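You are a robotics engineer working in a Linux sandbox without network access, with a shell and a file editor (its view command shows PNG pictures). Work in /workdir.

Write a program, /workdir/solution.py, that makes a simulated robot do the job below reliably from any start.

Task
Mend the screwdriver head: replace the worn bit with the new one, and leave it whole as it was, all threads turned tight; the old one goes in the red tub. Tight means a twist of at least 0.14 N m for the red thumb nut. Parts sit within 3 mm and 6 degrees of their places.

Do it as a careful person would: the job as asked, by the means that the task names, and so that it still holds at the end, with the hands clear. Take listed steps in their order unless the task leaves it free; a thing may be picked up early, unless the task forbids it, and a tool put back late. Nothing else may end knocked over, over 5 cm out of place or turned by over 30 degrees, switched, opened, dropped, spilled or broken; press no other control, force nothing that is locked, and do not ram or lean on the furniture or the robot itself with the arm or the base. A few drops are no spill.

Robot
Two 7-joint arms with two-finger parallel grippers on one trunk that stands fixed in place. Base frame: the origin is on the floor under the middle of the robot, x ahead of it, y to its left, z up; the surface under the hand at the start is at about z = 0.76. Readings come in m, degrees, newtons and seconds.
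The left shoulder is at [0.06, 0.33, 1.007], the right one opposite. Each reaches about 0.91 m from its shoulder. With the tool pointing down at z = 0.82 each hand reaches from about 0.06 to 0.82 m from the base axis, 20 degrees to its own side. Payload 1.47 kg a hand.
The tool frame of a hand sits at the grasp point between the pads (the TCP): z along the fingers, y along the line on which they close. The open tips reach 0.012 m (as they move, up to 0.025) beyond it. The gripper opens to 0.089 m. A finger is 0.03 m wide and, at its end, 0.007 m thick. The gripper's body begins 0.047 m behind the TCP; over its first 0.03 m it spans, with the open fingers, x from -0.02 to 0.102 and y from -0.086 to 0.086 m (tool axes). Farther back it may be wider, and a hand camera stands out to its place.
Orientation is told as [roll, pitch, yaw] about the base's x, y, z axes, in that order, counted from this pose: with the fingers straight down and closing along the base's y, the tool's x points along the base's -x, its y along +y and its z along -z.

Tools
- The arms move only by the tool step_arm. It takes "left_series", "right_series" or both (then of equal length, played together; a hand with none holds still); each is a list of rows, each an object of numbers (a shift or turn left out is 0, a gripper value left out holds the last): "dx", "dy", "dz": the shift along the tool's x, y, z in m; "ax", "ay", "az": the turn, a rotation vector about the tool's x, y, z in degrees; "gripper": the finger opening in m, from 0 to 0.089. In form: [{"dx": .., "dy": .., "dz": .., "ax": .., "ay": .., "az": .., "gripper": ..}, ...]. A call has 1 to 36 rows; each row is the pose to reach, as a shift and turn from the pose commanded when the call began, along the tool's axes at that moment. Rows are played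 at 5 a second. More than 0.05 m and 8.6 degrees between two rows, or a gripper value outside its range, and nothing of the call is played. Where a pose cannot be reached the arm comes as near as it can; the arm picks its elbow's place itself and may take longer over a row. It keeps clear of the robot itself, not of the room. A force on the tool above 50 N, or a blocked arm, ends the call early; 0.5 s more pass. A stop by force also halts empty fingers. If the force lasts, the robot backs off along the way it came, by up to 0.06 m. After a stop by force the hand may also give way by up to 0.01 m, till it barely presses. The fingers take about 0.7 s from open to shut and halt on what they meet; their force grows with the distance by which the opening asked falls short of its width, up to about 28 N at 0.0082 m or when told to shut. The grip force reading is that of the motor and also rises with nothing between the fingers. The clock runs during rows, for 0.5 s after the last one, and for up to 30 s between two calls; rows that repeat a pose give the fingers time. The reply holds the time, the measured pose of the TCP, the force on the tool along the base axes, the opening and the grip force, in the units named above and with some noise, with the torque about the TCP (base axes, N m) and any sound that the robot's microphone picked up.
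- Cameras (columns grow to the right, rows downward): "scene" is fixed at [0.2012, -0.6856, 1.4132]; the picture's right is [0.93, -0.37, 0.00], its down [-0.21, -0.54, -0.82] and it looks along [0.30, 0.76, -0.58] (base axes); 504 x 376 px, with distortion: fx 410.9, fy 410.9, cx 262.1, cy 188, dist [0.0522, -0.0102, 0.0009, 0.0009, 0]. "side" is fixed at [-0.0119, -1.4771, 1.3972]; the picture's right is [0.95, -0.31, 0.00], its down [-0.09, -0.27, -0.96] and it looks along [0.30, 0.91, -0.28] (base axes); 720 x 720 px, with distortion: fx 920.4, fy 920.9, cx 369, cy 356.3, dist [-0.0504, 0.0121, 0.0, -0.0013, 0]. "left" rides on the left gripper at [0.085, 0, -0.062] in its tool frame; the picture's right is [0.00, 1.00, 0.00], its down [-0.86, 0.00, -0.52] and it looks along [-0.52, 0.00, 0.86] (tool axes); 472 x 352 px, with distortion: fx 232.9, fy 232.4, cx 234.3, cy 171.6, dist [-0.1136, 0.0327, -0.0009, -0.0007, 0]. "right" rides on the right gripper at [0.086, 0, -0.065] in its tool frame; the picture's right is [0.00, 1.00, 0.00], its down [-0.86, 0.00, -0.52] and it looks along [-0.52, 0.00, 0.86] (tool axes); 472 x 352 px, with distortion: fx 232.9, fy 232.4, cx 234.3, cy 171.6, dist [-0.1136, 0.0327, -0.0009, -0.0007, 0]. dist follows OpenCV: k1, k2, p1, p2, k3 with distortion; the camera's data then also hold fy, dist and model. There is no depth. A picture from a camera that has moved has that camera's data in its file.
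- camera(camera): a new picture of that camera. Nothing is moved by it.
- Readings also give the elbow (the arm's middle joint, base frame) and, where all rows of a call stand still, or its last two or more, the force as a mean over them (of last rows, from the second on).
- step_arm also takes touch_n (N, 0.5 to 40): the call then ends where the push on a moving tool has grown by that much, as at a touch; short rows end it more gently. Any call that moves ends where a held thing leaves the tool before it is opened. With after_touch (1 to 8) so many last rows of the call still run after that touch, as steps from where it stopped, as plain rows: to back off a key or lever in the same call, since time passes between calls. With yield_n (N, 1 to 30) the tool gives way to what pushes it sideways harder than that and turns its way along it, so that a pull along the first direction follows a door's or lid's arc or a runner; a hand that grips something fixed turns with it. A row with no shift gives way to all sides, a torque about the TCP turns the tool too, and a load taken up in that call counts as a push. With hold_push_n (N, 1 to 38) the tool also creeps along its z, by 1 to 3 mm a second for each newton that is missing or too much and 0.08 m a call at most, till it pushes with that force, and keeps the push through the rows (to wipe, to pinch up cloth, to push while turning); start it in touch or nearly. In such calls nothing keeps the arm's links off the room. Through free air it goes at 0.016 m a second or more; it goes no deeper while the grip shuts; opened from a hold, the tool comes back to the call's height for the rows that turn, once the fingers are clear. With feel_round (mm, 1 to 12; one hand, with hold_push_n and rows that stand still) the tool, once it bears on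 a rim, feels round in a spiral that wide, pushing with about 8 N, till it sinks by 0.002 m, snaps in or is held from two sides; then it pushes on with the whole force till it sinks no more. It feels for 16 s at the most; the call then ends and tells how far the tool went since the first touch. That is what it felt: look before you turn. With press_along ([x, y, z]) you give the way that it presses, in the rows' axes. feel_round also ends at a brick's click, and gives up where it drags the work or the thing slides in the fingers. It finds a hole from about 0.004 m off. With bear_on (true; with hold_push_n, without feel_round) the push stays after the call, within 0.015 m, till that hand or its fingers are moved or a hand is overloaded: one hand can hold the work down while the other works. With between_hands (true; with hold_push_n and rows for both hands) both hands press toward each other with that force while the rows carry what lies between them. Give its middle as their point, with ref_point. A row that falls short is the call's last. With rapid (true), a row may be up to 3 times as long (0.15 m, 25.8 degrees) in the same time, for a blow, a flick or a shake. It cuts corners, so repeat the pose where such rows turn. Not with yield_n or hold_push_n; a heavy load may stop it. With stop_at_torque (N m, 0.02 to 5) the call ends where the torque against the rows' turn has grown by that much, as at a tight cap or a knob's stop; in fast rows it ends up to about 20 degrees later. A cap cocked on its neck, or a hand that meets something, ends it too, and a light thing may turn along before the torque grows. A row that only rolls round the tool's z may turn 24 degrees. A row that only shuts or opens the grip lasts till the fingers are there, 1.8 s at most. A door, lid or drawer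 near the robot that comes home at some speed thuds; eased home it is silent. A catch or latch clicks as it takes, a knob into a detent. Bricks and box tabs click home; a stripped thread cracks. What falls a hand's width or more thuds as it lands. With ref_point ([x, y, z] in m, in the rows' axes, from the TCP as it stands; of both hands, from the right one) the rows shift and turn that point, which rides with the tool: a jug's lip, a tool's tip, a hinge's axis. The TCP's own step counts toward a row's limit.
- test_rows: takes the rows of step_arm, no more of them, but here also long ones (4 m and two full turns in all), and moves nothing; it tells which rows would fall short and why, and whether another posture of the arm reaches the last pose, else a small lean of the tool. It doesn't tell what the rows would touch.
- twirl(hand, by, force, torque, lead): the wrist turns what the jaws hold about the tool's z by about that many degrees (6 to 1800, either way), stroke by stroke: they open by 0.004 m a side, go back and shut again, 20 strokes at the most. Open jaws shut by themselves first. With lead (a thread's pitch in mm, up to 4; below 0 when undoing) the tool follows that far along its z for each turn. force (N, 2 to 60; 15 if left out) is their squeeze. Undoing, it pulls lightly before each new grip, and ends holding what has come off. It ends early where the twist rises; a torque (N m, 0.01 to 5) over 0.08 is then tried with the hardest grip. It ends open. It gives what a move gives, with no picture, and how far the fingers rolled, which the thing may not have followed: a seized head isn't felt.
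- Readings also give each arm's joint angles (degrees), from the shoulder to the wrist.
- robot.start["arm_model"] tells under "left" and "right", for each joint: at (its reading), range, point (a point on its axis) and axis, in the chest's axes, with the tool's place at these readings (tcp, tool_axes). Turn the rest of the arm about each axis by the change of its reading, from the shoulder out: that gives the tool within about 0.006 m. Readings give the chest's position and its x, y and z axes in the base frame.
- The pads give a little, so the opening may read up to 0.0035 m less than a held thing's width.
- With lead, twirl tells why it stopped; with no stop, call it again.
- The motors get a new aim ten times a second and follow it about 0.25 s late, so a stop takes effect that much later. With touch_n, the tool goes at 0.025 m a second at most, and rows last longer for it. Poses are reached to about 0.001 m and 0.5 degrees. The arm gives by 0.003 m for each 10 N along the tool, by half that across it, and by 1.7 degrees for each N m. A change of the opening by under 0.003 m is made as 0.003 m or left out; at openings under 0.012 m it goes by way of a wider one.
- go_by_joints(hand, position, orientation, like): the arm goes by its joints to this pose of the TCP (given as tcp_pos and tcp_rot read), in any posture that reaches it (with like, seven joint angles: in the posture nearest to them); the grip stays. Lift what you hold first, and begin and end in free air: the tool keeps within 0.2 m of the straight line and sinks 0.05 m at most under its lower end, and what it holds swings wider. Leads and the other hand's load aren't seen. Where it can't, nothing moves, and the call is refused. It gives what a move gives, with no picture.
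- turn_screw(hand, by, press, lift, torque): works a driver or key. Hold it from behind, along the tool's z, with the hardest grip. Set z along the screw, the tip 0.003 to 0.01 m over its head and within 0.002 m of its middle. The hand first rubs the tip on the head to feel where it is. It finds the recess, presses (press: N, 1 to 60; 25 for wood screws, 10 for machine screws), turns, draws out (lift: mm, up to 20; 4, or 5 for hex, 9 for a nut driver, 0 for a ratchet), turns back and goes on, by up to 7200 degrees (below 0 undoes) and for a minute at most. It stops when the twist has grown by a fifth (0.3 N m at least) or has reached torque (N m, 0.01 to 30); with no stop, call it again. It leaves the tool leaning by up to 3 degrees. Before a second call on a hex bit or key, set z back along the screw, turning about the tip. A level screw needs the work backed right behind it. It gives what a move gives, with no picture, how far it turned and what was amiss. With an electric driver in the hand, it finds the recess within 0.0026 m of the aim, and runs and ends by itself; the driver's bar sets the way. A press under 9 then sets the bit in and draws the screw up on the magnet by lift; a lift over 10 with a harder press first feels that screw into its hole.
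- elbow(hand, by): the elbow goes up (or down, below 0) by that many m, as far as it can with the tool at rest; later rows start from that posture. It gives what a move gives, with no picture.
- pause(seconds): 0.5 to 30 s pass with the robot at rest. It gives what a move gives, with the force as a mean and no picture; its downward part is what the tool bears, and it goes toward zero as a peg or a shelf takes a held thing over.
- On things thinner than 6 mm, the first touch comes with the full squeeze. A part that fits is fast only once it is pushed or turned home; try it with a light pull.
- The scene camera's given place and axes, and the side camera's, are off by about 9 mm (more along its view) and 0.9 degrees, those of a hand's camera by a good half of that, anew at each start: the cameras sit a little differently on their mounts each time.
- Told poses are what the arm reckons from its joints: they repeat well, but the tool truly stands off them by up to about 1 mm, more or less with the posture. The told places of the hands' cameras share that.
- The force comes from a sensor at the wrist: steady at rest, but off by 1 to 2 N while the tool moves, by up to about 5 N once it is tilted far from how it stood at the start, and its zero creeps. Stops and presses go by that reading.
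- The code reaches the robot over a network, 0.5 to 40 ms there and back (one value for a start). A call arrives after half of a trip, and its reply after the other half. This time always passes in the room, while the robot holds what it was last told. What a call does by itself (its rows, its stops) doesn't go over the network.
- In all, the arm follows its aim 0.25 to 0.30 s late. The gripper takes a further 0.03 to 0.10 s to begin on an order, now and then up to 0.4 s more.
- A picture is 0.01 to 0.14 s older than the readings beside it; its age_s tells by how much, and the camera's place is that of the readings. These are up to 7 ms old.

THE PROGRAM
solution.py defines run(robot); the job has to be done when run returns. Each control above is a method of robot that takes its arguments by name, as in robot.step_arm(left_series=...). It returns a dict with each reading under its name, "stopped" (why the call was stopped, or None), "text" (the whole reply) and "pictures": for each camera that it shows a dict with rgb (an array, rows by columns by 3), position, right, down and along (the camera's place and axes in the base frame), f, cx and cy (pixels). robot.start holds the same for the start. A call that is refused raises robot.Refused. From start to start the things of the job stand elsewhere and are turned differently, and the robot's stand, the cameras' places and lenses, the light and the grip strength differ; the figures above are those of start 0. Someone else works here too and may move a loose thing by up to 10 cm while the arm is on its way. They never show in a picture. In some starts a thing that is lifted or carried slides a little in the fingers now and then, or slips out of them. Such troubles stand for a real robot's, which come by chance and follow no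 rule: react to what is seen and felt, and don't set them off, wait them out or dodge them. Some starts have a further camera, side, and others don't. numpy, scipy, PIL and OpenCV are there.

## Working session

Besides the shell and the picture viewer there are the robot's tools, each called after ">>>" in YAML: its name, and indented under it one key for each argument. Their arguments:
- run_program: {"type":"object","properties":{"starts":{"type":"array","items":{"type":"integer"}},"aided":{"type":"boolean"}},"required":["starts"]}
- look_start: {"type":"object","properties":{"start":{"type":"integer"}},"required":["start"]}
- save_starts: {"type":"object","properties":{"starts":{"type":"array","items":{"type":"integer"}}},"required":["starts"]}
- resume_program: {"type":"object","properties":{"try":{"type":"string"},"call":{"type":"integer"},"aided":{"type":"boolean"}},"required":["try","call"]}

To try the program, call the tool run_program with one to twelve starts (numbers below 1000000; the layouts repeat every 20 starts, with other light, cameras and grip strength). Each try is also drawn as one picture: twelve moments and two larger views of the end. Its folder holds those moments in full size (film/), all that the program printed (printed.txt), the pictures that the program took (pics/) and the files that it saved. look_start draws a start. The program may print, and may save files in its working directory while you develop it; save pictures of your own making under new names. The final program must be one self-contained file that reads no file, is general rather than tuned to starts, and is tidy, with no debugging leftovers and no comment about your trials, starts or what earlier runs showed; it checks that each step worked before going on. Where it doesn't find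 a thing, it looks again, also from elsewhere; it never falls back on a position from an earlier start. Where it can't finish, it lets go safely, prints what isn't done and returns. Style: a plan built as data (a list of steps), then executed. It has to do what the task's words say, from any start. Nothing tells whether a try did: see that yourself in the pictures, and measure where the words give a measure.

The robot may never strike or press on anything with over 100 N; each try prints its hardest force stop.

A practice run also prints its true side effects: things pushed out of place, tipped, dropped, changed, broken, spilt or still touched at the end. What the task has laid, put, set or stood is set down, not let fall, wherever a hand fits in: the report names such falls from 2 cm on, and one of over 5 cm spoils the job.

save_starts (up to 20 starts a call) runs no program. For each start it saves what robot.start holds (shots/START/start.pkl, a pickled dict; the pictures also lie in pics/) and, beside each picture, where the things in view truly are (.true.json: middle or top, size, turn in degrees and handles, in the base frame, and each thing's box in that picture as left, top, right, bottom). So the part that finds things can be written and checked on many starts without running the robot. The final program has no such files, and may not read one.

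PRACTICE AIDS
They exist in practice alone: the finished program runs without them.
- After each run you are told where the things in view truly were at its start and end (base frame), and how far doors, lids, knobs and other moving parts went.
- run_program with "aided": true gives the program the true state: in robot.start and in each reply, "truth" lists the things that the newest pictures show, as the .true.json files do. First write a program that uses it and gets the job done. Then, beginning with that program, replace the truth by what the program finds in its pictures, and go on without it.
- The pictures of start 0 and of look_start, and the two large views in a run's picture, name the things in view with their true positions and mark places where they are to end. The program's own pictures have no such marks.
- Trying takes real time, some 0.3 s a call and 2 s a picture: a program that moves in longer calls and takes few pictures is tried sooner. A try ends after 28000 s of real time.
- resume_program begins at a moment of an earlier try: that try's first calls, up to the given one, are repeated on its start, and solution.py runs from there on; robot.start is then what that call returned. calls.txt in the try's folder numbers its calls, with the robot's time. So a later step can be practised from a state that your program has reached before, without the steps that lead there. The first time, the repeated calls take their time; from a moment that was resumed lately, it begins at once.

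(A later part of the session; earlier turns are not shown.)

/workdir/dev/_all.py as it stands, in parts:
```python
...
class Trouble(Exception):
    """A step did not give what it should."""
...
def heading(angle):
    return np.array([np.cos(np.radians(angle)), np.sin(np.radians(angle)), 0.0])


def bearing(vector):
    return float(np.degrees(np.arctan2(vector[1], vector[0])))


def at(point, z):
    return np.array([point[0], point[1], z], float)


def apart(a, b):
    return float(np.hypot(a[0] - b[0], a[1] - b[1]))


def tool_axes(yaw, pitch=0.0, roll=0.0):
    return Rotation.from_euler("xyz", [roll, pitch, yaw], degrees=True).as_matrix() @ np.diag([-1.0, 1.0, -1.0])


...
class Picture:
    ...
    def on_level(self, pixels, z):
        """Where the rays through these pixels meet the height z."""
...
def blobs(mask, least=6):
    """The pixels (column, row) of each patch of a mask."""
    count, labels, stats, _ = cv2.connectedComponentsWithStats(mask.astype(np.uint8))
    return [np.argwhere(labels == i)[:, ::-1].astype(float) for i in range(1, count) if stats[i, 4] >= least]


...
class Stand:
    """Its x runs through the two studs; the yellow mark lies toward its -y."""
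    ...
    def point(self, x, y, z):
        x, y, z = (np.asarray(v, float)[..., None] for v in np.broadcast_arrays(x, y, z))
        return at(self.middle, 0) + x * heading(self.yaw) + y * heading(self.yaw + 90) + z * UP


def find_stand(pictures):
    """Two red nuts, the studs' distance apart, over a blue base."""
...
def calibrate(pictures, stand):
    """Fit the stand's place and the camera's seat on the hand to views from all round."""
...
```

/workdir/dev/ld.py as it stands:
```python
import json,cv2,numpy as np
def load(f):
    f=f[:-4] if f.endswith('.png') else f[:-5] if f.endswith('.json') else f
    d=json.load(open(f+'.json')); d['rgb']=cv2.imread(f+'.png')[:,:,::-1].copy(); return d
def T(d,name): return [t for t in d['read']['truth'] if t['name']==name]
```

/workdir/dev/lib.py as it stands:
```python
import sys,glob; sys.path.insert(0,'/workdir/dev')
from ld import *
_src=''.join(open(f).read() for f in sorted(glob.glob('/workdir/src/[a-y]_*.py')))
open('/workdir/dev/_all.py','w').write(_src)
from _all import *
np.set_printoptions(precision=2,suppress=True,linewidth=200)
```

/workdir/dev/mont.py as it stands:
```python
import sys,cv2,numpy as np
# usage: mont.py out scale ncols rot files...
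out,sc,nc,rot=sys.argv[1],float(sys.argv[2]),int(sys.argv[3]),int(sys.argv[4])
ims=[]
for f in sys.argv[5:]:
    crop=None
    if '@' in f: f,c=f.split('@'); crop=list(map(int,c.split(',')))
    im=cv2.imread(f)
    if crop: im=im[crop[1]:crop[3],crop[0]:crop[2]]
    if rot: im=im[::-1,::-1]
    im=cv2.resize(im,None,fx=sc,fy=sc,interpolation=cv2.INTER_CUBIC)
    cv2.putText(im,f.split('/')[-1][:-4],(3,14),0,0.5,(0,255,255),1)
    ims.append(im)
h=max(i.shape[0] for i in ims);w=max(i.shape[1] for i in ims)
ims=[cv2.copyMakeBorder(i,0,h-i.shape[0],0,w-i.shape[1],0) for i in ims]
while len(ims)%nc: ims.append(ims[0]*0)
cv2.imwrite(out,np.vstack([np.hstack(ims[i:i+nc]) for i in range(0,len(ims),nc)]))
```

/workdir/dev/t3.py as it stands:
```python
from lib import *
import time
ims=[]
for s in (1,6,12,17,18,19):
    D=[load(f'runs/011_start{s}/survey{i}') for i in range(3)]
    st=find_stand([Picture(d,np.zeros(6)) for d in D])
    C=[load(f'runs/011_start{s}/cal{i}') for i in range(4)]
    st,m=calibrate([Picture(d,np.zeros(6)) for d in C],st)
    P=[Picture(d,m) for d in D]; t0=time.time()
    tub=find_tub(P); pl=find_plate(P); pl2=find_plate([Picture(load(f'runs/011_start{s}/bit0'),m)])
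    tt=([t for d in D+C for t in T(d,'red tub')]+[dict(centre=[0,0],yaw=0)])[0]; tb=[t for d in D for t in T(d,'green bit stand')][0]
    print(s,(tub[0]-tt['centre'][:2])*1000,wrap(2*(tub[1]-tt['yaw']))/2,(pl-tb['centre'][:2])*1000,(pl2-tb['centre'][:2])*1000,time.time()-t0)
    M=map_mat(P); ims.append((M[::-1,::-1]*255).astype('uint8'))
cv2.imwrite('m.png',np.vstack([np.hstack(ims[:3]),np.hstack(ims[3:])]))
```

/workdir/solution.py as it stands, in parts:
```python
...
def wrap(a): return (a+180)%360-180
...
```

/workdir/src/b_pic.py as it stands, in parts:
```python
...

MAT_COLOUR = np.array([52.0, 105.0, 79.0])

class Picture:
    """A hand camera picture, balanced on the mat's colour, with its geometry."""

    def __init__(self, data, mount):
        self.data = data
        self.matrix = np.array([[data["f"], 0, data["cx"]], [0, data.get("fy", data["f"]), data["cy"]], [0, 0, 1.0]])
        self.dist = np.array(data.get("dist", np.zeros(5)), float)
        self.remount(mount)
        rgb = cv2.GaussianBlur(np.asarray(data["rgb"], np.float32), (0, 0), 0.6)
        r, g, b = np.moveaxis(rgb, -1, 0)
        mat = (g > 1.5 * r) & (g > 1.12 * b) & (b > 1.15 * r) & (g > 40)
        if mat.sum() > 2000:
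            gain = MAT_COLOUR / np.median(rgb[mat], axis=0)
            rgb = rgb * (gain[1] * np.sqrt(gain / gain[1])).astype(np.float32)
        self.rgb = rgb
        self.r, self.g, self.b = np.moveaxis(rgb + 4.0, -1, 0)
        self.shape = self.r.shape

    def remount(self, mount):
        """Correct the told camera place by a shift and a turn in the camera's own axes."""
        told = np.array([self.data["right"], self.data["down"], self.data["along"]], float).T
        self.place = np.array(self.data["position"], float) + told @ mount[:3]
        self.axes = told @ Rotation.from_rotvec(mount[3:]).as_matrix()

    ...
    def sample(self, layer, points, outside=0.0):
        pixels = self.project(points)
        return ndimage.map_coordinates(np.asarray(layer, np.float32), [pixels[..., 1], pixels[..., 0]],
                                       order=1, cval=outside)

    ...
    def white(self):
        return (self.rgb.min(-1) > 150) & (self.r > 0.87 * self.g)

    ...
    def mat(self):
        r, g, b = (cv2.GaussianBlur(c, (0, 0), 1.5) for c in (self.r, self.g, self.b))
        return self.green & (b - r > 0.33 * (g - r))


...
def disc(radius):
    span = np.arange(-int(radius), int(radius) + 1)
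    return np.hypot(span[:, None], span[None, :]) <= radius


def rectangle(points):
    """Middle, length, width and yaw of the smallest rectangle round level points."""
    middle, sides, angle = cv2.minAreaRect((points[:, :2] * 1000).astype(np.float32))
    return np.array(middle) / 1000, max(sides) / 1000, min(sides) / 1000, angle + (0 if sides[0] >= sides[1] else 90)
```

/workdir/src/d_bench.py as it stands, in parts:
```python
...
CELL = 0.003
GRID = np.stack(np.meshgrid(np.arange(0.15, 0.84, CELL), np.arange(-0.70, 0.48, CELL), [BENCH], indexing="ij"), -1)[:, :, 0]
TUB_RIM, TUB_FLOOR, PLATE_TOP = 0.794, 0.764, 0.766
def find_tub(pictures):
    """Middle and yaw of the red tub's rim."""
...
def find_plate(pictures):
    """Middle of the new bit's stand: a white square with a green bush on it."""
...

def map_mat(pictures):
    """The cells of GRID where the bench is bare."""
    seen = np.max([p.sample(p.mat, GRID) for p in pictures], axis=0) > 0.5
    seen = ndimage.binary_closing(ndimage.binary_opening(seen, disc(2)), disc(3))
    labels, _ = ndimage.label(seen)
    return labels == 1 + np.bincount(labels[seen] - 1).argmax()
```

View /workdir/m.png

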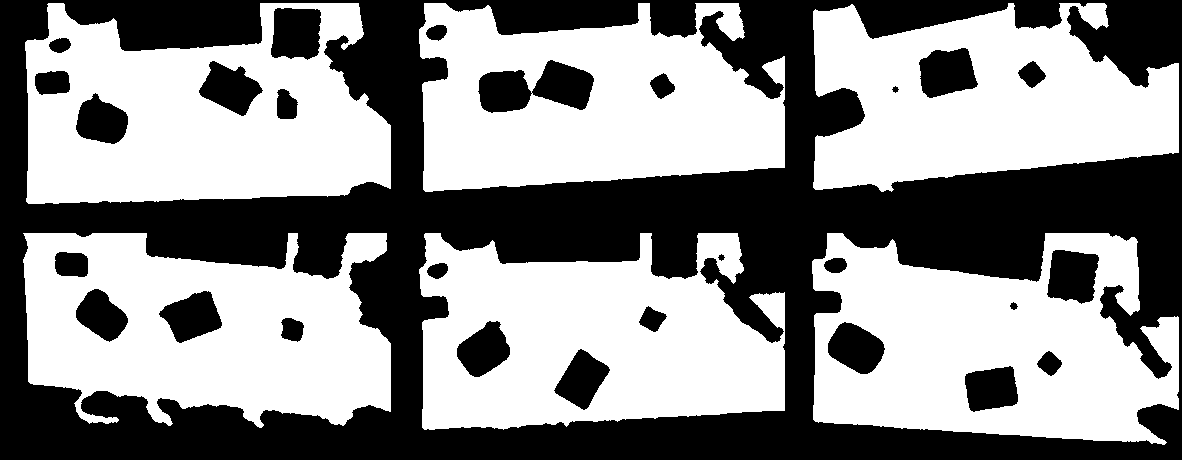

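```bash
cd /workdir; python3 - <<'E'
s=open('src/b_pic.py').read()
s=s.replace("""            gain = MAT_COLOUR / np.median(rgb[mat], axis=0)
            rgb = rgb * (gain[1] * np.sqrt(gain / gain[1])).astype(np.float32)
""","""            rgb = rgb * (MAT_COLOUR / np.median(rgb[mat], axis=0)).astype(np.float32)
""")
open('src/b_pic.py','w').write(s)
s=open('src/d_bench.py').read()
s=s[:s.index('def map_mat')]+'''def map_bench(pictures):
    """Two masks over GRID: the bench top behind its front edge, and where that is bare."""
    seen = np.max([p.sample(p.mat, GRID) for p in pictures], axis=0) > 0.5
    seen = ndimage.binary_closing(ndimage.binary_opening(seen, disc(2)), disc(3))
    padded = np.pad(seen, ((100, 100), (0, 0))).astype(float)
    columns = np.arange(seen.shape[1])
    edges = [np.round(first + slope * (columns - columns.mean())).astype(int)
             for first in range(100) for slope in np.arange(-0.25, 0.25, 0.01)]
    edge = max(edges, key=lambda e: sum(padded[e + 100 + k, columns].sum() - padded[e + 99 - k, columns].sum()
                                        for k in (0, 3, 6)))
    top = np.arange(seen.shape[0])[:, None] >= edge
    return top, seen & top


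def patch(middle, yaw, length, width, top):
    """Upright columns (x, y, top) that fill a rectangle."""
    x, y = np.meshgrid(*(np.linspace(-side / 2, side / 2, int(side / 0.006) + 2) for side in (length, width)))
    return Stand(middle, yaw).point(x.ravel(), y.ravel(), top)


def tub_rim(middle, yaw):
    return np.vstack([patch(at(middle, 0) + side * 0.0595 * heading(yaw), yaw, 0.006, 0.092, TUB_RIM) for side in (-1, 1)]
                     + [patch(at(middle, 0) + side * 0.043 * heading(yaw + 90), yaw, 0.125, 0.006, TUB_RIM) for side in (-1, 1)])


def hand_clearance(columns, tcp, yaw, pitch, opening):
    """The least gap between the hand, taken as a set of balls, and the columns."""
    balls = [(x, side * (opening / 2 + out), z, radius) for side in (-1, 1) for x in (-0.008, 0.008)
             for out, z, radius in ((0.003, 0.019, 0.006), (0.005, 0.005, 0.007), (0.008, -0.01, 0.009), (0.014, -0.028, 0.012))]
    balls += [(0, y, -0.065, 0.022) for y in (-0.055, -0.028, 0, 0.028, 0.055)]
    balls += [(x, y, -0.068, 0.023) for x in (0.04, 0.08) for y in (-0.015, 0.015)]
    balls += [(0, 0, -z, 0.055) for z in (0.12, 0.17, 0.22, 0.27)]
    balls = np.array(balls)
    middles = tcp + balls[:, :3] @ tool_axes(yaw, pitch).T
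    gaps = middles[:, None] - columns[None]
    gaps[..., 2] = np.maximum(gaps[..., 2], 0)
    return float((np.linalg.norm(gaps, axis=-1).min(1) - balls[:, 3]).min())

'''
open('src/d_bench.py','w').write(s)
E
cat > src/f_hand.py <<'E'

# ---------------------------------------------------------------- the hand

SHOULDER = np.array([0.06, -0.33, 1.007])
CAMERA, SIGHT = np.array([0.086, 0.0, -0.065]), np.array([-0.519, 0.0, 0.855])
TRAVEL = 0.99
WRIST_RANGE = (14.0, 346.0)


def wrist(point, yaw):
    """The tool's yaw counted from the arm's own bearing; the wrist cannot pass through 0."""
    return (yaw - bearing(at(point, 0) - SHOULDER)) % 360.0


def yaw_at(point, wrist_angle):
    return wrist_angle + bearing(at(point, 0) - SHOULDER)


def wrist_allows(point, yaw, margin=0.0):
    return WRIST_RANGE[0] + margin <= wrist(point, yaw) <= WRIST_RANGE[1] - margin


def viewpoint(target, distance, yaw, pitch):
    """Where the TCP is when the camera looks at the target from that far."""
    return target - tool_axes(yaw, pitch) @ (CAMERA + distance * SIGHT)


class Hand:
    """One arm: its newest readings, and the pose that it was last told to take."""

    def __init__(self, robot, side):
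        self.robot, self.side = robot, side
        self.read(robot.start)
        self.sync()

    def read(self, reply):
        self.place, self.turn, self.force, self.torque, self.joints = (
            np.array(reply[f"{self.side}_{name}"], float)
            for name in ("tcp_pos", "tcp_rot", "contact_force", "torque", "joint angles"))
        self.width, self.text, self.stopped = reply[f"{self.side}_grip_width"], reply["text"], reply.get("stopped")
        self.reply = reply  #DBG

    def sync(self):
        self.aim, self.aim_turn = self.place.copy(), self.turn.copy()

    @property
    def yaw(self):
        return self.aim_turn[2]

    def play(self, poses, opening=None, **options):
        """Go through poses (place, [roll, pitch, yaw]); tell whether the call was stopped."""
        for first in range(0, len(poses), 36):
            chunk, axes = poses[first:first + 36], tool_axes(*self.aim_turn[::-1])
            rows = []
            for place, turn in chunk:
                spin = Rotation.from_matrix(axes.T @ tool_axes(*turn[::-1])).as_rotvec(degrees=True)
                row = dict(zip(("dx", "dy", "dz", "ax", "ay", "az"), map(float, np.r_[axes.T @ (place - self.aim), spin])))
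                rows.append(row if opening is None else {**row, "gripper": float(opening)})
            self.read(self.robot.step_arm(**{f"{self.side}_series": rows}, **options))
            if "hold_push_n" in options:
                self.sync()
            elif self.stopped:
                self.aim, self.aim_turn = self.nearest([(self.aim, self.aim_turn)] + chunk)
            else:
                self.aim, self.aim_turn = (v.copy() for v in chunk[-1])
            if self.stopped:
                return True
        return False

    def nearest(self, poses):
        """The pose on a path that is nearest to where the tool stands."""
        path = np.array([np.r_[pose] for pose in poses])
        fine = np.concatenate([np.linspace(a, b, 20) for a, b in zip(path, path[1:])])
        off = np.linalg.norm(fine[:, :3] - self.place, axis=1) + 0.002 * np.linalg.norm(wrap(fine[:, 3:] - self.turn), axis=1)
        return np.split(fine[off.argmin()].copy(), 2)

    def move(self, place, yaw=None, pitch=None, opening=None, step=0.04, rest=0, **options):
        """A straight move; the yaw goes the way that the wrist allows."""
        place, start = np.array(place, float), self.aim_turn.copy()
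        end = np.array([0.0, start[1] if pitch is None else pitch, start[2]])
        if pitch is None and abs(start[1]) < 2:
            end[1] = 0.0
        if yaw is not None:
            end[2] += yaw_at(place, wrist(place, yaw)) - yaw_at(self.aim, wrist(self.aim, start[2]))
        count = int(np.ceil(max(1, np.linalg.norm(place - self.aim) / step, np.linalg.norm(end - start) / 8)))
        poses = [(self.aim + (place - self.aim) * k / count, start + (end - start) * k / count) for k in range(1, count + 1)]
        return self.play(poses + poses[-1:] * rest, opening, **options)

    def to_height(self, z, **options):
        return self.move(at(self.aim, z), **options)

    def spin(self, by, rise=0.0, rate=23.0, **options):
        """Roll the tool about its own axis, counter-clockwise as seen from above."""
        count = int(np.ceil(abs(by) / rate))
        axes, poses = tool_axes(*self.aim_turn[::-1]), []
        for k in range(1, count + 1):
            turned = axes @ Rotation.from_euler("z", -by * k / count, degrees=True).as_matrix()
            turn = Rotation.from_matrix(turned @ tool_axes(0)).as_euler("xyz", degrees=True)
            expected = self.yaw + by * k / count
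            turn[2] = expected + wrap(turn[2] - expected)
            poses.append((self.aim - axes[:, 2] * rise * k / count, turn))
        return self.play(poses, **options)

    def spin_to(self, yaw, **options):
        by = wrist(self.aim, yaw) - wrist(self.aim, self.yaw)
        return abs(by) > 0.1 and self.spin(by, **options)

    def set_jaws(self, opening):
        self.play([(self.aim, self.aim_turn)] * 2, opening)
        return self.width

    def free_move(self, place, *arguments, **options):
        """A move through free air, which has to arrive."""
        if self.move(place, *arguments, **options):
            raise Trouble(f"a move was stopped: {self.stopped}")
        if np.linalg.norm(self.place - self.aim) > 0.012:
            self.sync()
            raise Trouble("the arm fell short of its aim")

    def travel(self, place, yaw, pitch=0.0, opening=None, rest=0):
        """Up to the travel height, across, and down to the place."""
        level = max(TRAVEL, place[2])
        if self.aim[2] < TRAVEL - 0.005:
            self.free_move(at(self.aim, TRAVEL))
        turn = wrist(place, yaw) - wrist(self.aim, self.yaw)
        if abs(turn) > 45 and abs(self.aim_turn[1]) < 2 and self.spin(turn):
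            raise Trouble(f"a move was stopped: {self.stopped}")
        self.free_move(at(place, level), yaw, pitch, opening, rest=rest if place[2] >= level else 0)
        if place[2] < level:
            self.free_move(place, rest=rest)

    def line_up(self, place, yaw, pitch=0.0, heights=(0.012, 0.005, 0.0)):
        """Come down to a place in steps, each from the measured pose, so that no offset is left."""
        for height in heights:
            self.sync()
            self.free_move(place + height * UP, yaw, pitch)

    def sink(self, z, force=3.0, step=0.004):
        """Go down to z or to a touch; tell whether there was one."""
        return self.to_height(z, step=step, touch_n=force)

    def ease(self):
        """Give way to the sideways pull of a fixed thing in the fingers."""
        self.move(at(self.place, self.aim[2]))

E
cat > src/h_job.py <<'E'

# ---------------------------------------------------------------- the job

@dataclass
class Part:
    name: str
    radius: float
    height: float
    seat: float      # height of its foot on the stand
    grip: float      # height of the TCP over its foot
    width: float     # what the jaws read on it
    out: float = 0.0  # where it sits along the stand
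    place: np.ndarray = None  # where it stands on the bench
    yaw: float = 0.0
    fitted: bool = True


YOKE_GRIP = 0.023


class Job:
    def __init__(self, robot):
        self.robot, self.hand, self.mount = robot, Hand(robot, "right"), np.zeros(6)
        self.stand = self.tub = self.plate = None
        self.parts = {part.name: part for part in (
            Part("first nut", 0.0107, 0.012, 0.885, 0.027, 0.0205, STUD_OUT),
            Part("second nut", 0.0107, 0.012, 0.885, 0.027, 0.0205, -STUD_OUT),
            Part("yoke", 0.052, 0.048, 0.873, 0.0265, 0.0258),
            Part("barrel", 0.013, 0.05, 0.823, 0.0485, 0.0247),
            Part("spring", 0.007, 0.019, 0.851, 0.0285, 0.0133),
            Part("collar", 0.0095, 0.022, 0.829, 0.029, 0.0179),
            Part("worn bit", 0.003, 0.068, 0.825, 0.05, 0.0042),
            Part("new bit", 0.003, 0.068, 0.825, 0.05, 0.0042, fitted=False))}

    def look(self, tag=""):
        reply = self.robot.camera(camera="right")
        dbg_snap(self, tag, reply)  #DBG
        return Picture(reply["pictures"]["right"], self.mount)

    def look_down(self, x, y):
        self.hand.travel(viewpoint(np.array([x, y, BENCH]), 0.44, 270, 31), 270, 31, 0.089, rest=1)
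        return self.look("survey")

    def survey(self):
        Hand(self.robot, "left").move([0.22, 0.5, 1.18])
        pictures = [self.look_down(0.47, y) for y in (0.17, -0.03, -0.23, -0.45)]
        stand = find_stand(pictures)
        views, target = [], at(stand.middle, 0.86)
        for angle, aside in ((315, -0.05), (315, 0.05), (225, 0), (135, -0.05), (135, 0.05), (45, 0)):
            yaw = yaw_at(target, angle)
            self.hand.travel(viewpoint(target + aside * heading(yaw + 90) + 0.01 * heading(yaw), 0.225, yaw, 0), yaw, rest=2)
            views.append(self.look("cal"))
        self.stand, self.mount = calibrate(views, stand)
        for picture in pictures:
            picture.remount(self.mount)
        self.tub, self.plate = find_tub(pictures), find_plate(pictures)
        self.top, self.bare = map_bench(pictures)
        known = [(self.stand.middle, 0.105), (self.tub[0], 0.09), (self.plate, 0.055)]
        clutter = self.top & ~self.bare
        for middle, reach in known:
            clutter &= np.linalg.norm(GRID[..., :2] - middle, axis=-1) > reach
        depth = ndimage.distance_transform_edt(clutter) * CELL
        columns = np.dstack([GRID[..., :2], BENCH + np.minimum(0.03 + 2 * depth, 0.27)])
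        self.clutter = columns[::3, ::3][clutter[::3, ::3]]
        log("stand", self.stand.middle, self.stand.yaw, "mount", self.mount, "tub", self.tub, "plate", self.plate)  #DBG

    def obstacles(self, but=None):
        stand = self.stand
        columns = [self.clutter, tub_rim(*self.tub), patch(self.plate, 0, 0.02, 0.02, 0.778),
                   patch(stand.middle, stand.yaw, 0.15, 0.11, 0.779), patch(stand.middle, stand.yaw, 0.1, 0.026, 0.823)]
        columns += [patch(stand.point(x, 0, 0), stand.yaw, 0.008, 0.008, 0.899) for x in (-STUD_OUT, STUD_OUT)]
        for part in self.parts.values():
            if part is but:
                continue
            middle, yaw, foot = part.place, part.yaw, BENCH
            if part.fitted:
                middle, yaw, foot = stand.point(part.out, 0, 0), stand.yaw, part.seat
            elif part.name == "new bit":
                middle, foot = self.plate, PLATE_TOP
            if middle is None:
                continue
            if part.name == "yoke":
                columns += [patch(middle, yaw, 0.1, 0.026, foot + 0.012), patch(middle, yaw, 0.015, 0.062, foot + part.height)]
            else:
                columns.append(patch(middle, yaw, 2 * part.radius, 2 * part.radius, foot + part.height))
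        return np.vstack(columns)

    def best_yaw(self, part, tcp, opening, yaws, pitch=0.0, also=(0,), margin=0.0):
        """The yaw that leaves the hand most room, with the least turning; `also` lists further turns needed there."""
        columns = self.obstacles(part)
        options = []
        for yaw in yaws:
            place = tcp(yaw) if callable(tcp) else tcp
            if all(wrist_allows(place, yaw + more, margin) for more in also):
                near = columns[np.linalg.norm(columns[:, :2] - place[:2], axis=1) < 0.3]
                room = min(hand_clearance(near, place, yaw + more, pitch, opening) for more in also)
                options.append((min(room, 0.03) - 2e-5 * abs(wrist(place, yaw) - wrist(self.hand.aim, self.hand.yaw)), room, yaw))
        _, room, yaw = max(options)
        log("best yaw", yaw, "room", room)  #DBG
        return yaw

    def free_spot(self, part):
        room = ndimage.distance_transform_edt(self.bare) * CELL
        reach = np.linalg.norm(GRID[..., :2] - self.stand.middle, axis=-1)
        extra = part.radius - 0.01
        slack = np.minimum(room - 0.07 - extra / 2, reach - 0.16 - extra)
        slack = np.minimum(slack, np.linalg.norm(GRID[..., :2] - self.plate, axis=-1) - 0.12 - extra)
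        for other in self.parts.values():
            if other.place is not None and other is not part:
                slack = np.minimum(slack, np.linalg.norm(GRID[..., :2] - other.place[:2], axis=-1) - 0.055 - part.radius - other.radius)
        arm = np.linalg.norm(GRID[..., :2] - SHOULDER[:2], axis=-1)
        cost = reach - 20 * np.minimum(slack, 0) + 20 * np.maximum(0.25 - arm, 0) + 20 * np.maximum(arm - 0.68, 0)
        return GRID.reshape(-1, 3)[cost.argmin()].copy()

    def hold(self, part):
        width = self.hand.set_jaws(0)
        show(self, "grip " + part.name)  #DBG
        if abs(width - part.width) > 0.003:
            raise Trouble(f"the {part.name} is not in the fingers")

    def stand_yaw(self, offset=0):
        options = [self.stand.yaw + offset + turn for turn in (0, 180)]
        return min(options, key=lambda yaw: abs(wrist(self.stand.middle, yaw) - 180))

    def park(self, part, shift=0.0):
        hand = self.hand
        hand.free_move(at(hand.aim, TRAVEL))
        self.look("held_" + part.name)
        part.fitted = False
        spot = self.free_spot(part)
        tcp = lambda yaw: at(spot, BENCH + part.grip) + shift * heading(yaw)
        yaw = self.best_yaw(part, tcp, part.width + 0.012, range(0, 360, 15))
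        hand.travel(tcp(yaw) + 0.05 * UP, yaw)
        self.look("held2_" + part.name)
        hand.free_move(tcp(yaw) + 0.012 * UP)
        hand.sink(tcp(yaw)[2] - 0.006, 2.5, 0.002)
        show(self, "down " + part.name)  #DBG
        part.place, part.yaw = hand.place - shift * heading(yaw), yaw + wrap(self.stand.yaw - self.stand_yaw())
        hand.set_jaws(part.width + 0.012)
        hand.free_move(at(hand.aim, BENCH + part.height + 0.06), rest=1)
        self.look("put_" + part.name)

    def unscrew(self, name):
        hand, part = self.hand, self.parts[name]
        tcp = self.stand.point(part.out, 0, part.seat + part.grip)
        yaw = yaw_at(tcp, 20)
        hand.travel(tcp + 0.04 * UP, yaw, opening=0.03)
        hand.line_up(tcp + 0.017 * UP, yaw, heights=(0.008, 0))
        show(self, "over nut")  #DBG
        hand.sink(tcp[2], 5)
        show(self, "at nut")  #DBG
        for stroke in range(12):
            self.hold(part)
            if stroke == 0:
                for _ in range(8):
                    hand.spin(3); show(self, "break")  #DBG
            hand.spin_to(yaw_at(tcp, 340), rise=0.00089)
            show(self, "turned")  #DBG
            if stroke >= 5:
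                before, z = hand.force[2], hand.aim[2]
                hand.to_height(z + 0.003, rest=1)
                show(self, "pull")  #DBG
                if hand.force[2] > self.zero[2] - 2.5:
                    break
                hand.to_height(z)
            hand.set_jaws(0.03)
            hand.spin_to(yaw)
        hand.to_height(hand.aim[2] + 0.015, step=0.005)
        self.park(part)

    def lift_off(self, name):
        hand, part = self.hand, self.parts[name]
        yaw = self.stand_yaw()
        shift = YOKE_GRIP if name == "yoke" else 0.0
        tcp = self.stand.point(0, 0, part.seat + part.grip) + shift * heading(yaw)
        hand.travel(at(tcp, 0.955), yaw, opening=part.width + 0.012, rest=1)
        self.look("over_" + name)
        hand.line_up(at(tcp, part.seat + part.height + 0.03 if name != "yoke" else 0.915), yaw, heights=(0.008, 0))
        hand.sink(tcp[2], 5)
        show(self, "at " + name)  #DBG
        self.hold(part)
        hand.ease()
        show(self, "eased")  #DBG
        self.look("seated_" + name)
        if name == "collar":
            for _ in range(6):
                hand.to_height(hand.aim[2] + 0.003, step=0.002)
                show(self, "pull")  #DBG
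        hand.to_height(0.95, step=0.006)
        show(self, "lifted")  #DBG
        self.park(part, shift)

    def scrap(self, name):
        hand, part = self.hand, self.parts[name]
        spot = self.stand.point(0, 0, 0.868)
        tcp = lambda yaw: spot - 0.018 * tool_axes(yaw, -27)[:, 2]
        yaw = self.best_yaw(part, tcp, 0.016, [self.stand.yaw + a + b for a in (90, 270) for b in range(-30, 31, 10)], -27, margin=15)
        hand.travel(tcp(yaw) + 0.07 * UP, yaw, -27, 0.016)
        self.look("over_bit")
        hand.line_up(tcp(yaw) + 0.04 * UP, yaw, -27, heights=(0.01, 0))
        hand.sink(tcp(yaw)[2], 5)
        self.hold(part)
        hand.ease()
        hand.to_height(hand.aim[2] + 0.03, step=0.005)
        show(self, "lifted")  #DBG
        part.fitted = False
        hand.free_move(at(hand.aim, TRAVEL))
        self.look("held_worn")
        yaw = yaw_at(self.tub[0], 230)
        hand.travel(viewpoint(at(self.tub[0], TUB_RIM), 0.3, yaw, 37) - 0.03 * heading(yaw), yaw, 37, rest=1)
        self.tub = find_tub([self.look("tub")]) or self.tub
        tcp = lambda yaw: at(self.tub[0], 0.797) + 0.02 * heading(yaw)
        yaw = self.best_yaw(part, tcp, 0.016, range(0, 360, 10), 37, margin=30)
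        hand.travel(tcp(yaw) + 0.08 * UP, yaw, 37, rest=1)
        self.look("tub2")
        hand.free_move(tcp(yaw) + 0.02 * UP)
        hand.sink(0.794, 3, 0.002)
        show(self, "in tub")  #DBG
        hand.set_jaws(0.02)
        hand.free_move(at(hand.aim, 0.9), rest=1)
        self.look("tub3")

    def locate(self, part, yaw):
        hand = self.hand
        for _ in range(3):
            guess = self.plate if part.name == "new bit" else part.place
            hand.travel(at(guess, BENCH + part.height + 0.07), yaw, opening=0.06, rest=2)
            picture = self.look("find_" + part.name)
            if part.name == "new bit":
                found = find_plate([picture])
                self.plate = found if found is not None else dbg_true(self, "green bit stand", guess)[0]
                found = self.plate
            else:
                found, part.yaw = dbg_true(self, part.name, guess)
                part.place = found
            if apart(found, guess) < 0.01:
                return found
            log("MOVED", part.name, apart(found, guess))

    def fetch(self, part):
        hand = self.hand
        foot = PLATE_TOP if part.name == "new bit" else BENCH
        opening = part.width + 0.014
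        guess = at(self.plate if part.name == "new bit" else part.place, foot + part.grip)
        yaws = [part.yaw + a for a in (90, 270)] if part.name == "yoke" else range(0, 360, 15)
        also = (0,) if part.name == "yoke" else (0, 90)
        yaw = self.best_yaw(part, guess, opening, yaws, also=also)
        tcp = at(self.locate(part, yaw), foot + part.grip)
        if part.name == "yoke":
            yaw = self.best_yaw(part, tcp, opening, [part.yaw + a for a in (90, 270)])
            hand.spin_to(yaw)
            hand.move(at(tcp, 0.85), opening=0.028)
            hand.line_up(at(tcp, 0.835), yaw, heights=(0.008, 0))
            hand.sink(0.801, 4)
            hand.set_jaws(0); show(self, "nose")
            middle = hand.place.copy()
            hand.set_jaws(0.028)
            hand.to_height(0.85)
            yaw = part.yaw + wrap(self.stand_yaw() - self.stand.yaw)
            along = (middle - tcp) @ heading(yaw)
            tcp = tcp + (along + YOKE_GRIP) * heading(yaw)
            hand.move(at(tcp, 0.85), yaw, opening=opening)
            hand.line_up(at(tcp, 0.803), yaw)
            hand.sink(tcp[2], 4)
            self.hold(part)
            self.offset = np.array([(middle - hand.place) @ heading(yaw), 0, 0])
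        else:
            yaw = self.best_yaw(part, tcp, opening, yaws, also=also)
            hand.move(hand.aim, yaw, opening=opening)
            hand.line_up(at(tcp, foot + part.height + 0.028), yaw, heights=(0.008, 0))
            hand.sink(tcp[2], 4)
            self.hold(part)
            middle = hand.place.copy()
            self.offset = np.zeros(3)
            if part.name.endswith(("nut", "bit")):
                hand.set_jaws(opening)
                hand.spin(90)
                self.hold(part)
                self.offset[0] = (middle - hand.place) @ heading(hand.yaw)
        log("offset", self.offset * 1000)
        self.look("gripped_" + part.name)
        hand.to_height(hand.aim[2] + 0.02, step=0.005)
        part.place = None

    def over_seat(self, part, z, yaw):
        hand = self.hand
        tcp = self.stand.point(part.out, 0, z) - self.offset[0] * heading(yaw)
        hand.travel(at(tcp, max(z + 0.025, 0.96)), yaw, rest=1)
        self.look("carry_" + part.name)
        hand.line_up(tcp, yaw)
        show(self, "over seat " + part.name + " off %s" % ((hand.place - tcp) * 1000).round(1))  #DBG

    def fit(self, name):
        hand, part = self.hand, self.parts[name]
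        self.fetch(part)
        yaw, home = self.stand_yaw(), part.seat + part.grip
        entry = {"new bit": 0.839, "yoke": 0.899}.get(name, 0.893)
        self.over_seat(part, entry + part.grip + 0.003, yaw)
        hand.sink(home - 0.003, 3, 0.003)
        show(self, "sunk %.1f" % ((hand.place[2] - home) * 1000))  #DBG
        if hand.place[2] > home + 0.004:
            hand.play([(hand.aim, hand.aim_turn)] * 5, hold_push_n=6, feel_round=3)
            show(self, "felt %.1f" % ((hand.place[2] - home) * 1000))  #DBG
        if name == "collar":
            for _ in range(8):
                hand.to_height(hand.aim[2] - 0.002, step=0.002)
                show(self, "push")  #DBG
                if "heard" in hand.text:
                    break
            hand.to_height(hand.place[2])
        self.look("fitted_" + name)
        hand.set_jaws(part.width + 0.012)
        part.fitted = True
        hand.to_height(0.955, step=0.01, rest=1)
        self.look("left_" + name)

    def screw_on(self, name):
        hand, part = self.hand, self.parts[name]
        self.fetch(part)
        stud = self.stand.point(part.out, 0, 0)
        yaw = yaw_at(stud, 340)
        self.over_seat(part, 0.899 + part.grip + 0.003, yaw)
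        hand.sink(0.912, 3, 0.002)
        show(self, "on stud")  #DBG
        if hand.place[2] > 0.923:
            hand.play([(hand.aim, hand.aim_turn)] * 5, hold_push_n=5, feel_round=3)
            show(self, "felt")  #DBG
        self.look("onstud")
        for stroke in range(12):
            stop = hand.spin_to(yaw_at(stud, 20), rise=-0.00089, rate=16, stop_at_torque=0.08)
            show(self, "turned")  #DBG
            if stroke == 0:
                z = hand.aim[2]
                hand.to_height(z + 0.004, rest=1); show(self, "pull"); hand.to_height(z)
            if stop:
                break
            hand.set_jaws(0.03)
            hand.to_height(max(hand.aim[2], 0.912))
            hand.spin_to(yaw)
            self.hold(part)
        hand.set_jaws(0.03); show(self, "open")
        hand.spin_to(yaw_at(stud, 200))
        self.hold(part)
        for _ in range(14):
            hand.spin(-3); show(self, "tight")
            if abs(hand.torque[2]) > 0.22:
                break
        hand.set_jaws(0.03)
        part.fitted = True
        hand.to_height(0.96, rest=1)
        self.look("left_" + name)


PLAN = [
    ("survey",),
    ("unscrew", "first nut"),
    ("unscrew", "second nut"),
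    ("lift_off", "yoke"),
    ("lift_off", "barrel"),
    ("lift_off", "spring"),
    ("lift_off", "collar"),
    ("scrap", "worn bit"),
    ("fit", "new bit"),
    ("fit", "collar"),
    ("fit", "spring"),
    ("fit", "barrel"),
    ("fit", "yoke"),
    ("screw_on", "second nut"),
    ("screw_on", "first nut"),
]


def run(robot):
    job = Job(robot)
    job.zero = job.hand.force
    try:
        for action, *arguments in PLAN:
            log("==", action, *arguments)  #DBG
            getattr(job, action)(*arguments)
        job.hand.to_height(1.05)
    except Exception as trouble:
        import traceback; log(traceback.format_exc())
        print("not done:", action, arguments, trouble)
        job.look("fail")
E
cat > src/z_dbg.py <<'E'

# ---- development helpers
import json as _json
_log = open("log.txt", "w"); _n = [0]; _truth = [[]]
np.set_printoptions(precision=4, suppress=True, linewidth=200)
def log(*a):
    print(*[round(x, 4) if isinstance(x, float) else x for x in a], file=_log, flush=True)
def _extra(t):
    return [l.replace("; the commanded pose now lies on the row's line, as far along as the tool got",'').replace('the force on the tool changed by as much as was asked','TOUCH')[:200] for l in t.split('\n') if not l.startswith(('left_','right_','chest','time_s','right joints allow','left joints allow'))]
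def show(job, tag):
    h = job.hand
    log(" ", tag, "t%.0f" % h.reply["time_s"], h.place.tolist(), h.turn.tolist(), "e", ((h.place - h.aim) * 1000).round(1).tolist(), "F", h.force.tolist(), "Tz", h.torque[2], "w", h.width, *_extra(h.text))
def dbg_snap(job, tag, reply):
    pic = reply["pictures"]["right"]; _n[0] += 1
    name = "p%03d_%s" % (_n[0], tag.replace(" ", ""))
    cv2.imwrite(name + ".png", np.asarray(pic["rgb"])[:, :, ::-1])
    d = {k: (v.tolist() if hasattr(v, "tolist") else v) for k, v in pic.items() if k != "rgb"}
    d["read"] = {k: v for k, v in job.hand.reply.items() if k not in ("pictures", "text", "arm_model", "truth")}
    d["read"]["truth"] = _truth[0] = reply.get("truth") or []
    d["mount"] = job.mount.tolist()
    d["stand"] = None if job.stand is None else [*map(float, job.stand.middle), job.stand.yaw]
    _json.dump(d, open(name + ".json", "w"))
    log("  pic", name)
def dbg_true(job, name, guess):
    key = name.split()[-1] if name != "green bit stand" else name
    for attempt in range(2):
        c = [t for t in _truth[0] if key in t["name"] and "centre" in t and t["centre"][2] < 0.8]
        if c: break
        job.look_down(guess[0], guess[1])
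    t = min(c, key=lambda t: apart(t["centre"], guess)); log("  true", t)
    p = np.array(t["centre"])
    if name == "yoke": p = p + 0.0087 * heading(t["yaw"] + 90)
    return p[:2] if name == "green bit stand" else p, t["yaw"]
E
cat > dev/mk.sh <<'E'
#!/bin/bash
cd /workdir; cat src/[a-z]_*.py > solution.py; python3 -m py_compile solution.py && echo built
E
chmod +x dev/mk.sh; dev/mk.sh; sed -i 's/M=map_mat(P)/M=map_bench(P)[1]/' dev/t3.py; python3 dev/t3.py; grep -h -i -o '"name": "[^"]*"' runs/00[5-9]_start2/*.json | sort | uniq -c
```

```text
built
1 [ 0.05 -1.11] -0.038360595703125 [-0.31 -0.88] [-0.23  0.51] 0.22430682182312012
     12 "name": "auto-feed screwdriver"
     29 "name": "black collar"
     59 "name": "brass barrel"
      4 "name": "clear screw tube"
     53 "name": "green bit stand"
     59 "name": "head scrap"
     21 "name": "module holder"
      1 "name": "module tester"
     59 "name": "new bit"
     59 "name": "nose yoke"
      4 "name": "pass tub"
    118 "name": "red thumb nut"
     53 "name": "red tub"
     16 "name": "reject tub"
     36 "name": "return spring"
     57 "name": "round sticker"
     54 "name": "screwdriver head leaflet"
      8 "name": "screwdriver trigger"
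     59 "name": "service stand"
     55 "name": "tape strip"
      4 "name": "test button"
      1 "name": "tester power switch"
     39 "name": "torn foam tray"
     37 "name": "worn bit"Traceback (most recent call last):
  File "/workdir/dev/t3.py", line 12, in <module>
    print(s,(tub[0]-tt['centre'][:2])*1000,wrap(2*(tub[1]-tt['yaw']))/2,(pl-tb['centre'][:2])*1000,(pl2-tb['centre'][:2])*1000,time.time()-t0)
                                                                                                    ~~~^~~~~~~~~~~~~~~~~
TypeError: unsupported operand type(s) for -: 'NoneType' and 'list'
```

```bash
cd /workdir; cat > dev/t4.py <<'E'
from lib import *
for s in (1,6,12,17,18,19):
    picture=Picture(load(f'runs/011_start{s}/bit0'),np.zeros(6))
    lightness = picture.rgb.min(-1); print(s,picture.rgb[170,215],picture.data['rgb'][170,215])
    for level in (150, 190, 230):
        white = ndimage.binary_opening(picture.white & (lightness > level), disc(1))
        for blob in blobs(white, 300):
            points = picture.on_level(blob, PLATE_TOP)
            middle, length, width, _ = rectangle(points)
            if 0.04<width<0.08 and length<0.1:
                turns = np.array([heading(a) for a in range(0, 360, 30)])
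                print('  ',level,round(length,4),round(width,4),picture.sample(picture.green, at(middle, 0.777) + 0.007 * turns).mean(),picture.sample(white, at(middle, PLATE_TOP) + 0.025 * turns).mean())
E
python3 dev/t4.py; python3 dev/mont.py m.png 4 6 0 runs/011_start{1,6,12,17,18,19}/bit0.png@185,115,275,210
```

```text
1 [236.5  263.66 248.89] [253 248 250]
   150 0.0585 0.0583 0.9166667 1.0
   190 0.0581 0.0578 0.9166667 1.0
6 [189.95 222.22 214.67] [255 255 255]
12 [220.67 250.8  245.4 ] [255 255 255]
   150 0.0541 0.054 0.9166667 0.88191634
   190 0.0541 0.054 0.9166667 0.88191634
17 [239.71 272.14 254.76] [236 245 247]
18 [256.7  292.2  275.46] [246 250 252]
   150 0.0587 0.0586 0.9166667 1.0
   190 0.0587 0.0586 0.9166667 1.0
   230 0.0584 0.0581 0.9166667 0.68436974
19 [194.18 228.78 229.3 ] [255 255 255]
```

View /workdir/m.png

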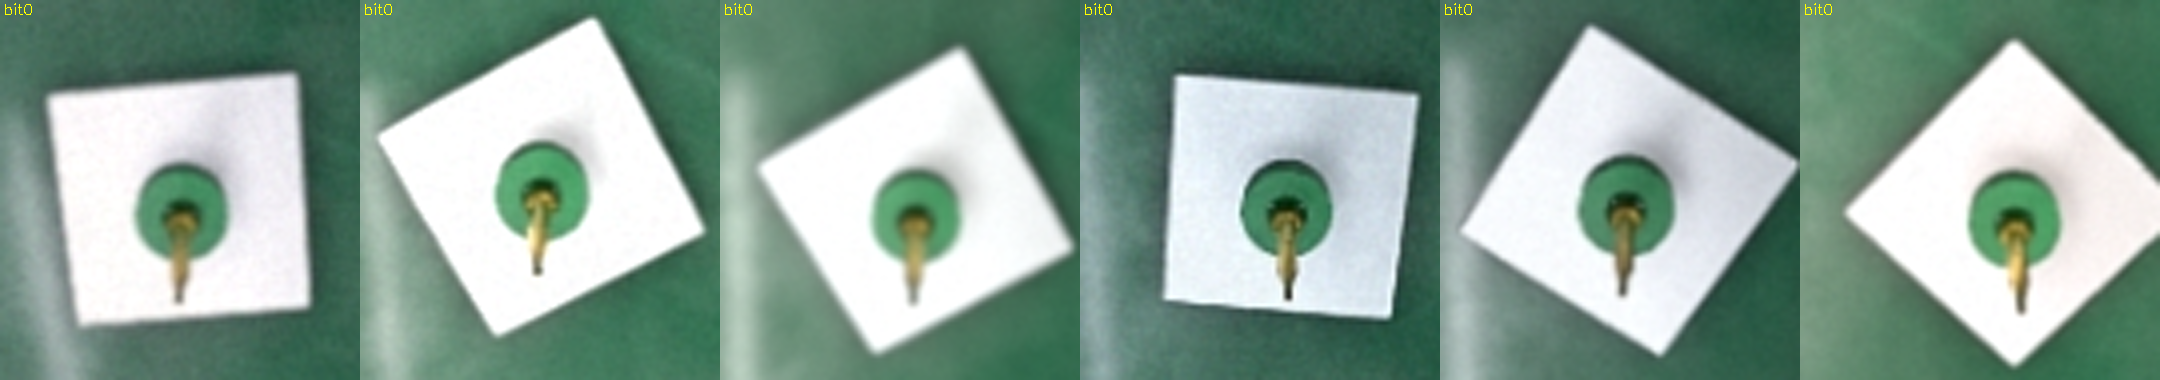

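```bash
cd /workdir; python3 - <<'E'
s=open('src/b_pic.py').read()
a=s.index("        r, g, b = np.moveaxis(rgb, -1, 0)"); b=s.index("        self.rgb = rgb")
s=s[:a]+"""        r, g, b = np.moveaxis(rgb, -1, 0)
        mat = (g > 1.3 * r) & (g > 1.1 * b) & (b > 1.1 * r) & (g > 40)
        if mat.sum() > 2000:
            rgb *= MAT_LEVEL / np.median(g[mat])
"""+s[b:]
s=s.replace("MAT_COLOUR = np.array([52.0, 105.0, 79.0])","MAT_LEVEL = 105.0").replace("balanced on the mat's colour","as bright as any other on the mat")
s=s.replace("        return self.green & (b - r > 0.33 * (g - r))","""        tint = (b - r) / np.maximum(g - r, 1)
        return self.green & (tint > np.median(tint[self.green]) - 0.17)""")
s=s.replace("(self.r > 0.87 * self.g)","(self.r > 0.85 * self.g)")
open('src/b_pic.py','w').write(s)
E
sed -i 's/for level in (150, 190, 230):/for level in (150, 180, 210):/' src/d_bench.py; python3 dev/t3.py;  python3 dev/t2.py | head -6; dev/mk.sh
```

```text
1 [ 0.14 -1.13] -0.0515289306640625 [-1.3  -1.62] [-0.18  0.54] 0.254352331161499
6 [0.37 1.47] 0.47122859954833984 [0.55 1.79] [0.68 1.05] 0.230299711227417
12 [ 1.18 -1.44] -0.1019287109375 [ 0.07 -1.37] [0.37 0.69] 0.21604466438293457
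17 [1.41 0.52] 0.7565765380859375 [1.14 1.41] [0.44 0.6 ] 0.23792695999145508
18 [ 0.84 -1.25] 0.2640571594238281 [ 2.29 -1.91] [ 0.15 -0.48] 0.23363709449768066
19 [ 0.65 -0.13] 0.6698493957519531 [ 1.86 -1.11] [0.57 0.2 ] 0.2292156219482422
1 coarse [-5.47 -0.71] 179.7 fine [-0.12 -0.25] -0.1 mount [ 2.6  -0.13 -0.7 ] [-0.09  0.49 -0.13] 20 rms 0.16 0.33 0.8
6 coarse [-2.81  6.53] -179.0 fine [0.03 0.53] 1.0 mount [1.89 5.76 1.56] [ 0.22  0.47 -0.6 ] 20 rms 0.19 0.43 0.7
12 coarse [-1.76 -2.8 ] -179.9 fine [ 0.11 -0.26] -0.1 mount [ 2.73 -2.11 -7.85] [-0.49 -0.45  0.27] 20 rms 0.14 0.34 0.7
17 coarse [0.68 4.4 ] 179.6 fine [0.46 0.43] 0.5 mount [-1.46 -1.92 -6.82] [-0.65 -0.05 -0.54] 19 rms 0.17 0.36 0.8
18 coarse [-5.36  0.95] -179.3 fine [0.45 0.01] 1.0 mount [2.12 1.96 6.04] [ 0.43  0.33 -0.37] 19 rms 0.1 0.24 0.7
19 coarse [ 4.58 -4.  ] -180.0 fine [-0.12  0.04] 0.1 mount [-4.98 -2.43 -2.06] [0.04 0.07 0.16] 19 rms 0.12 0.29 0.7
built
```

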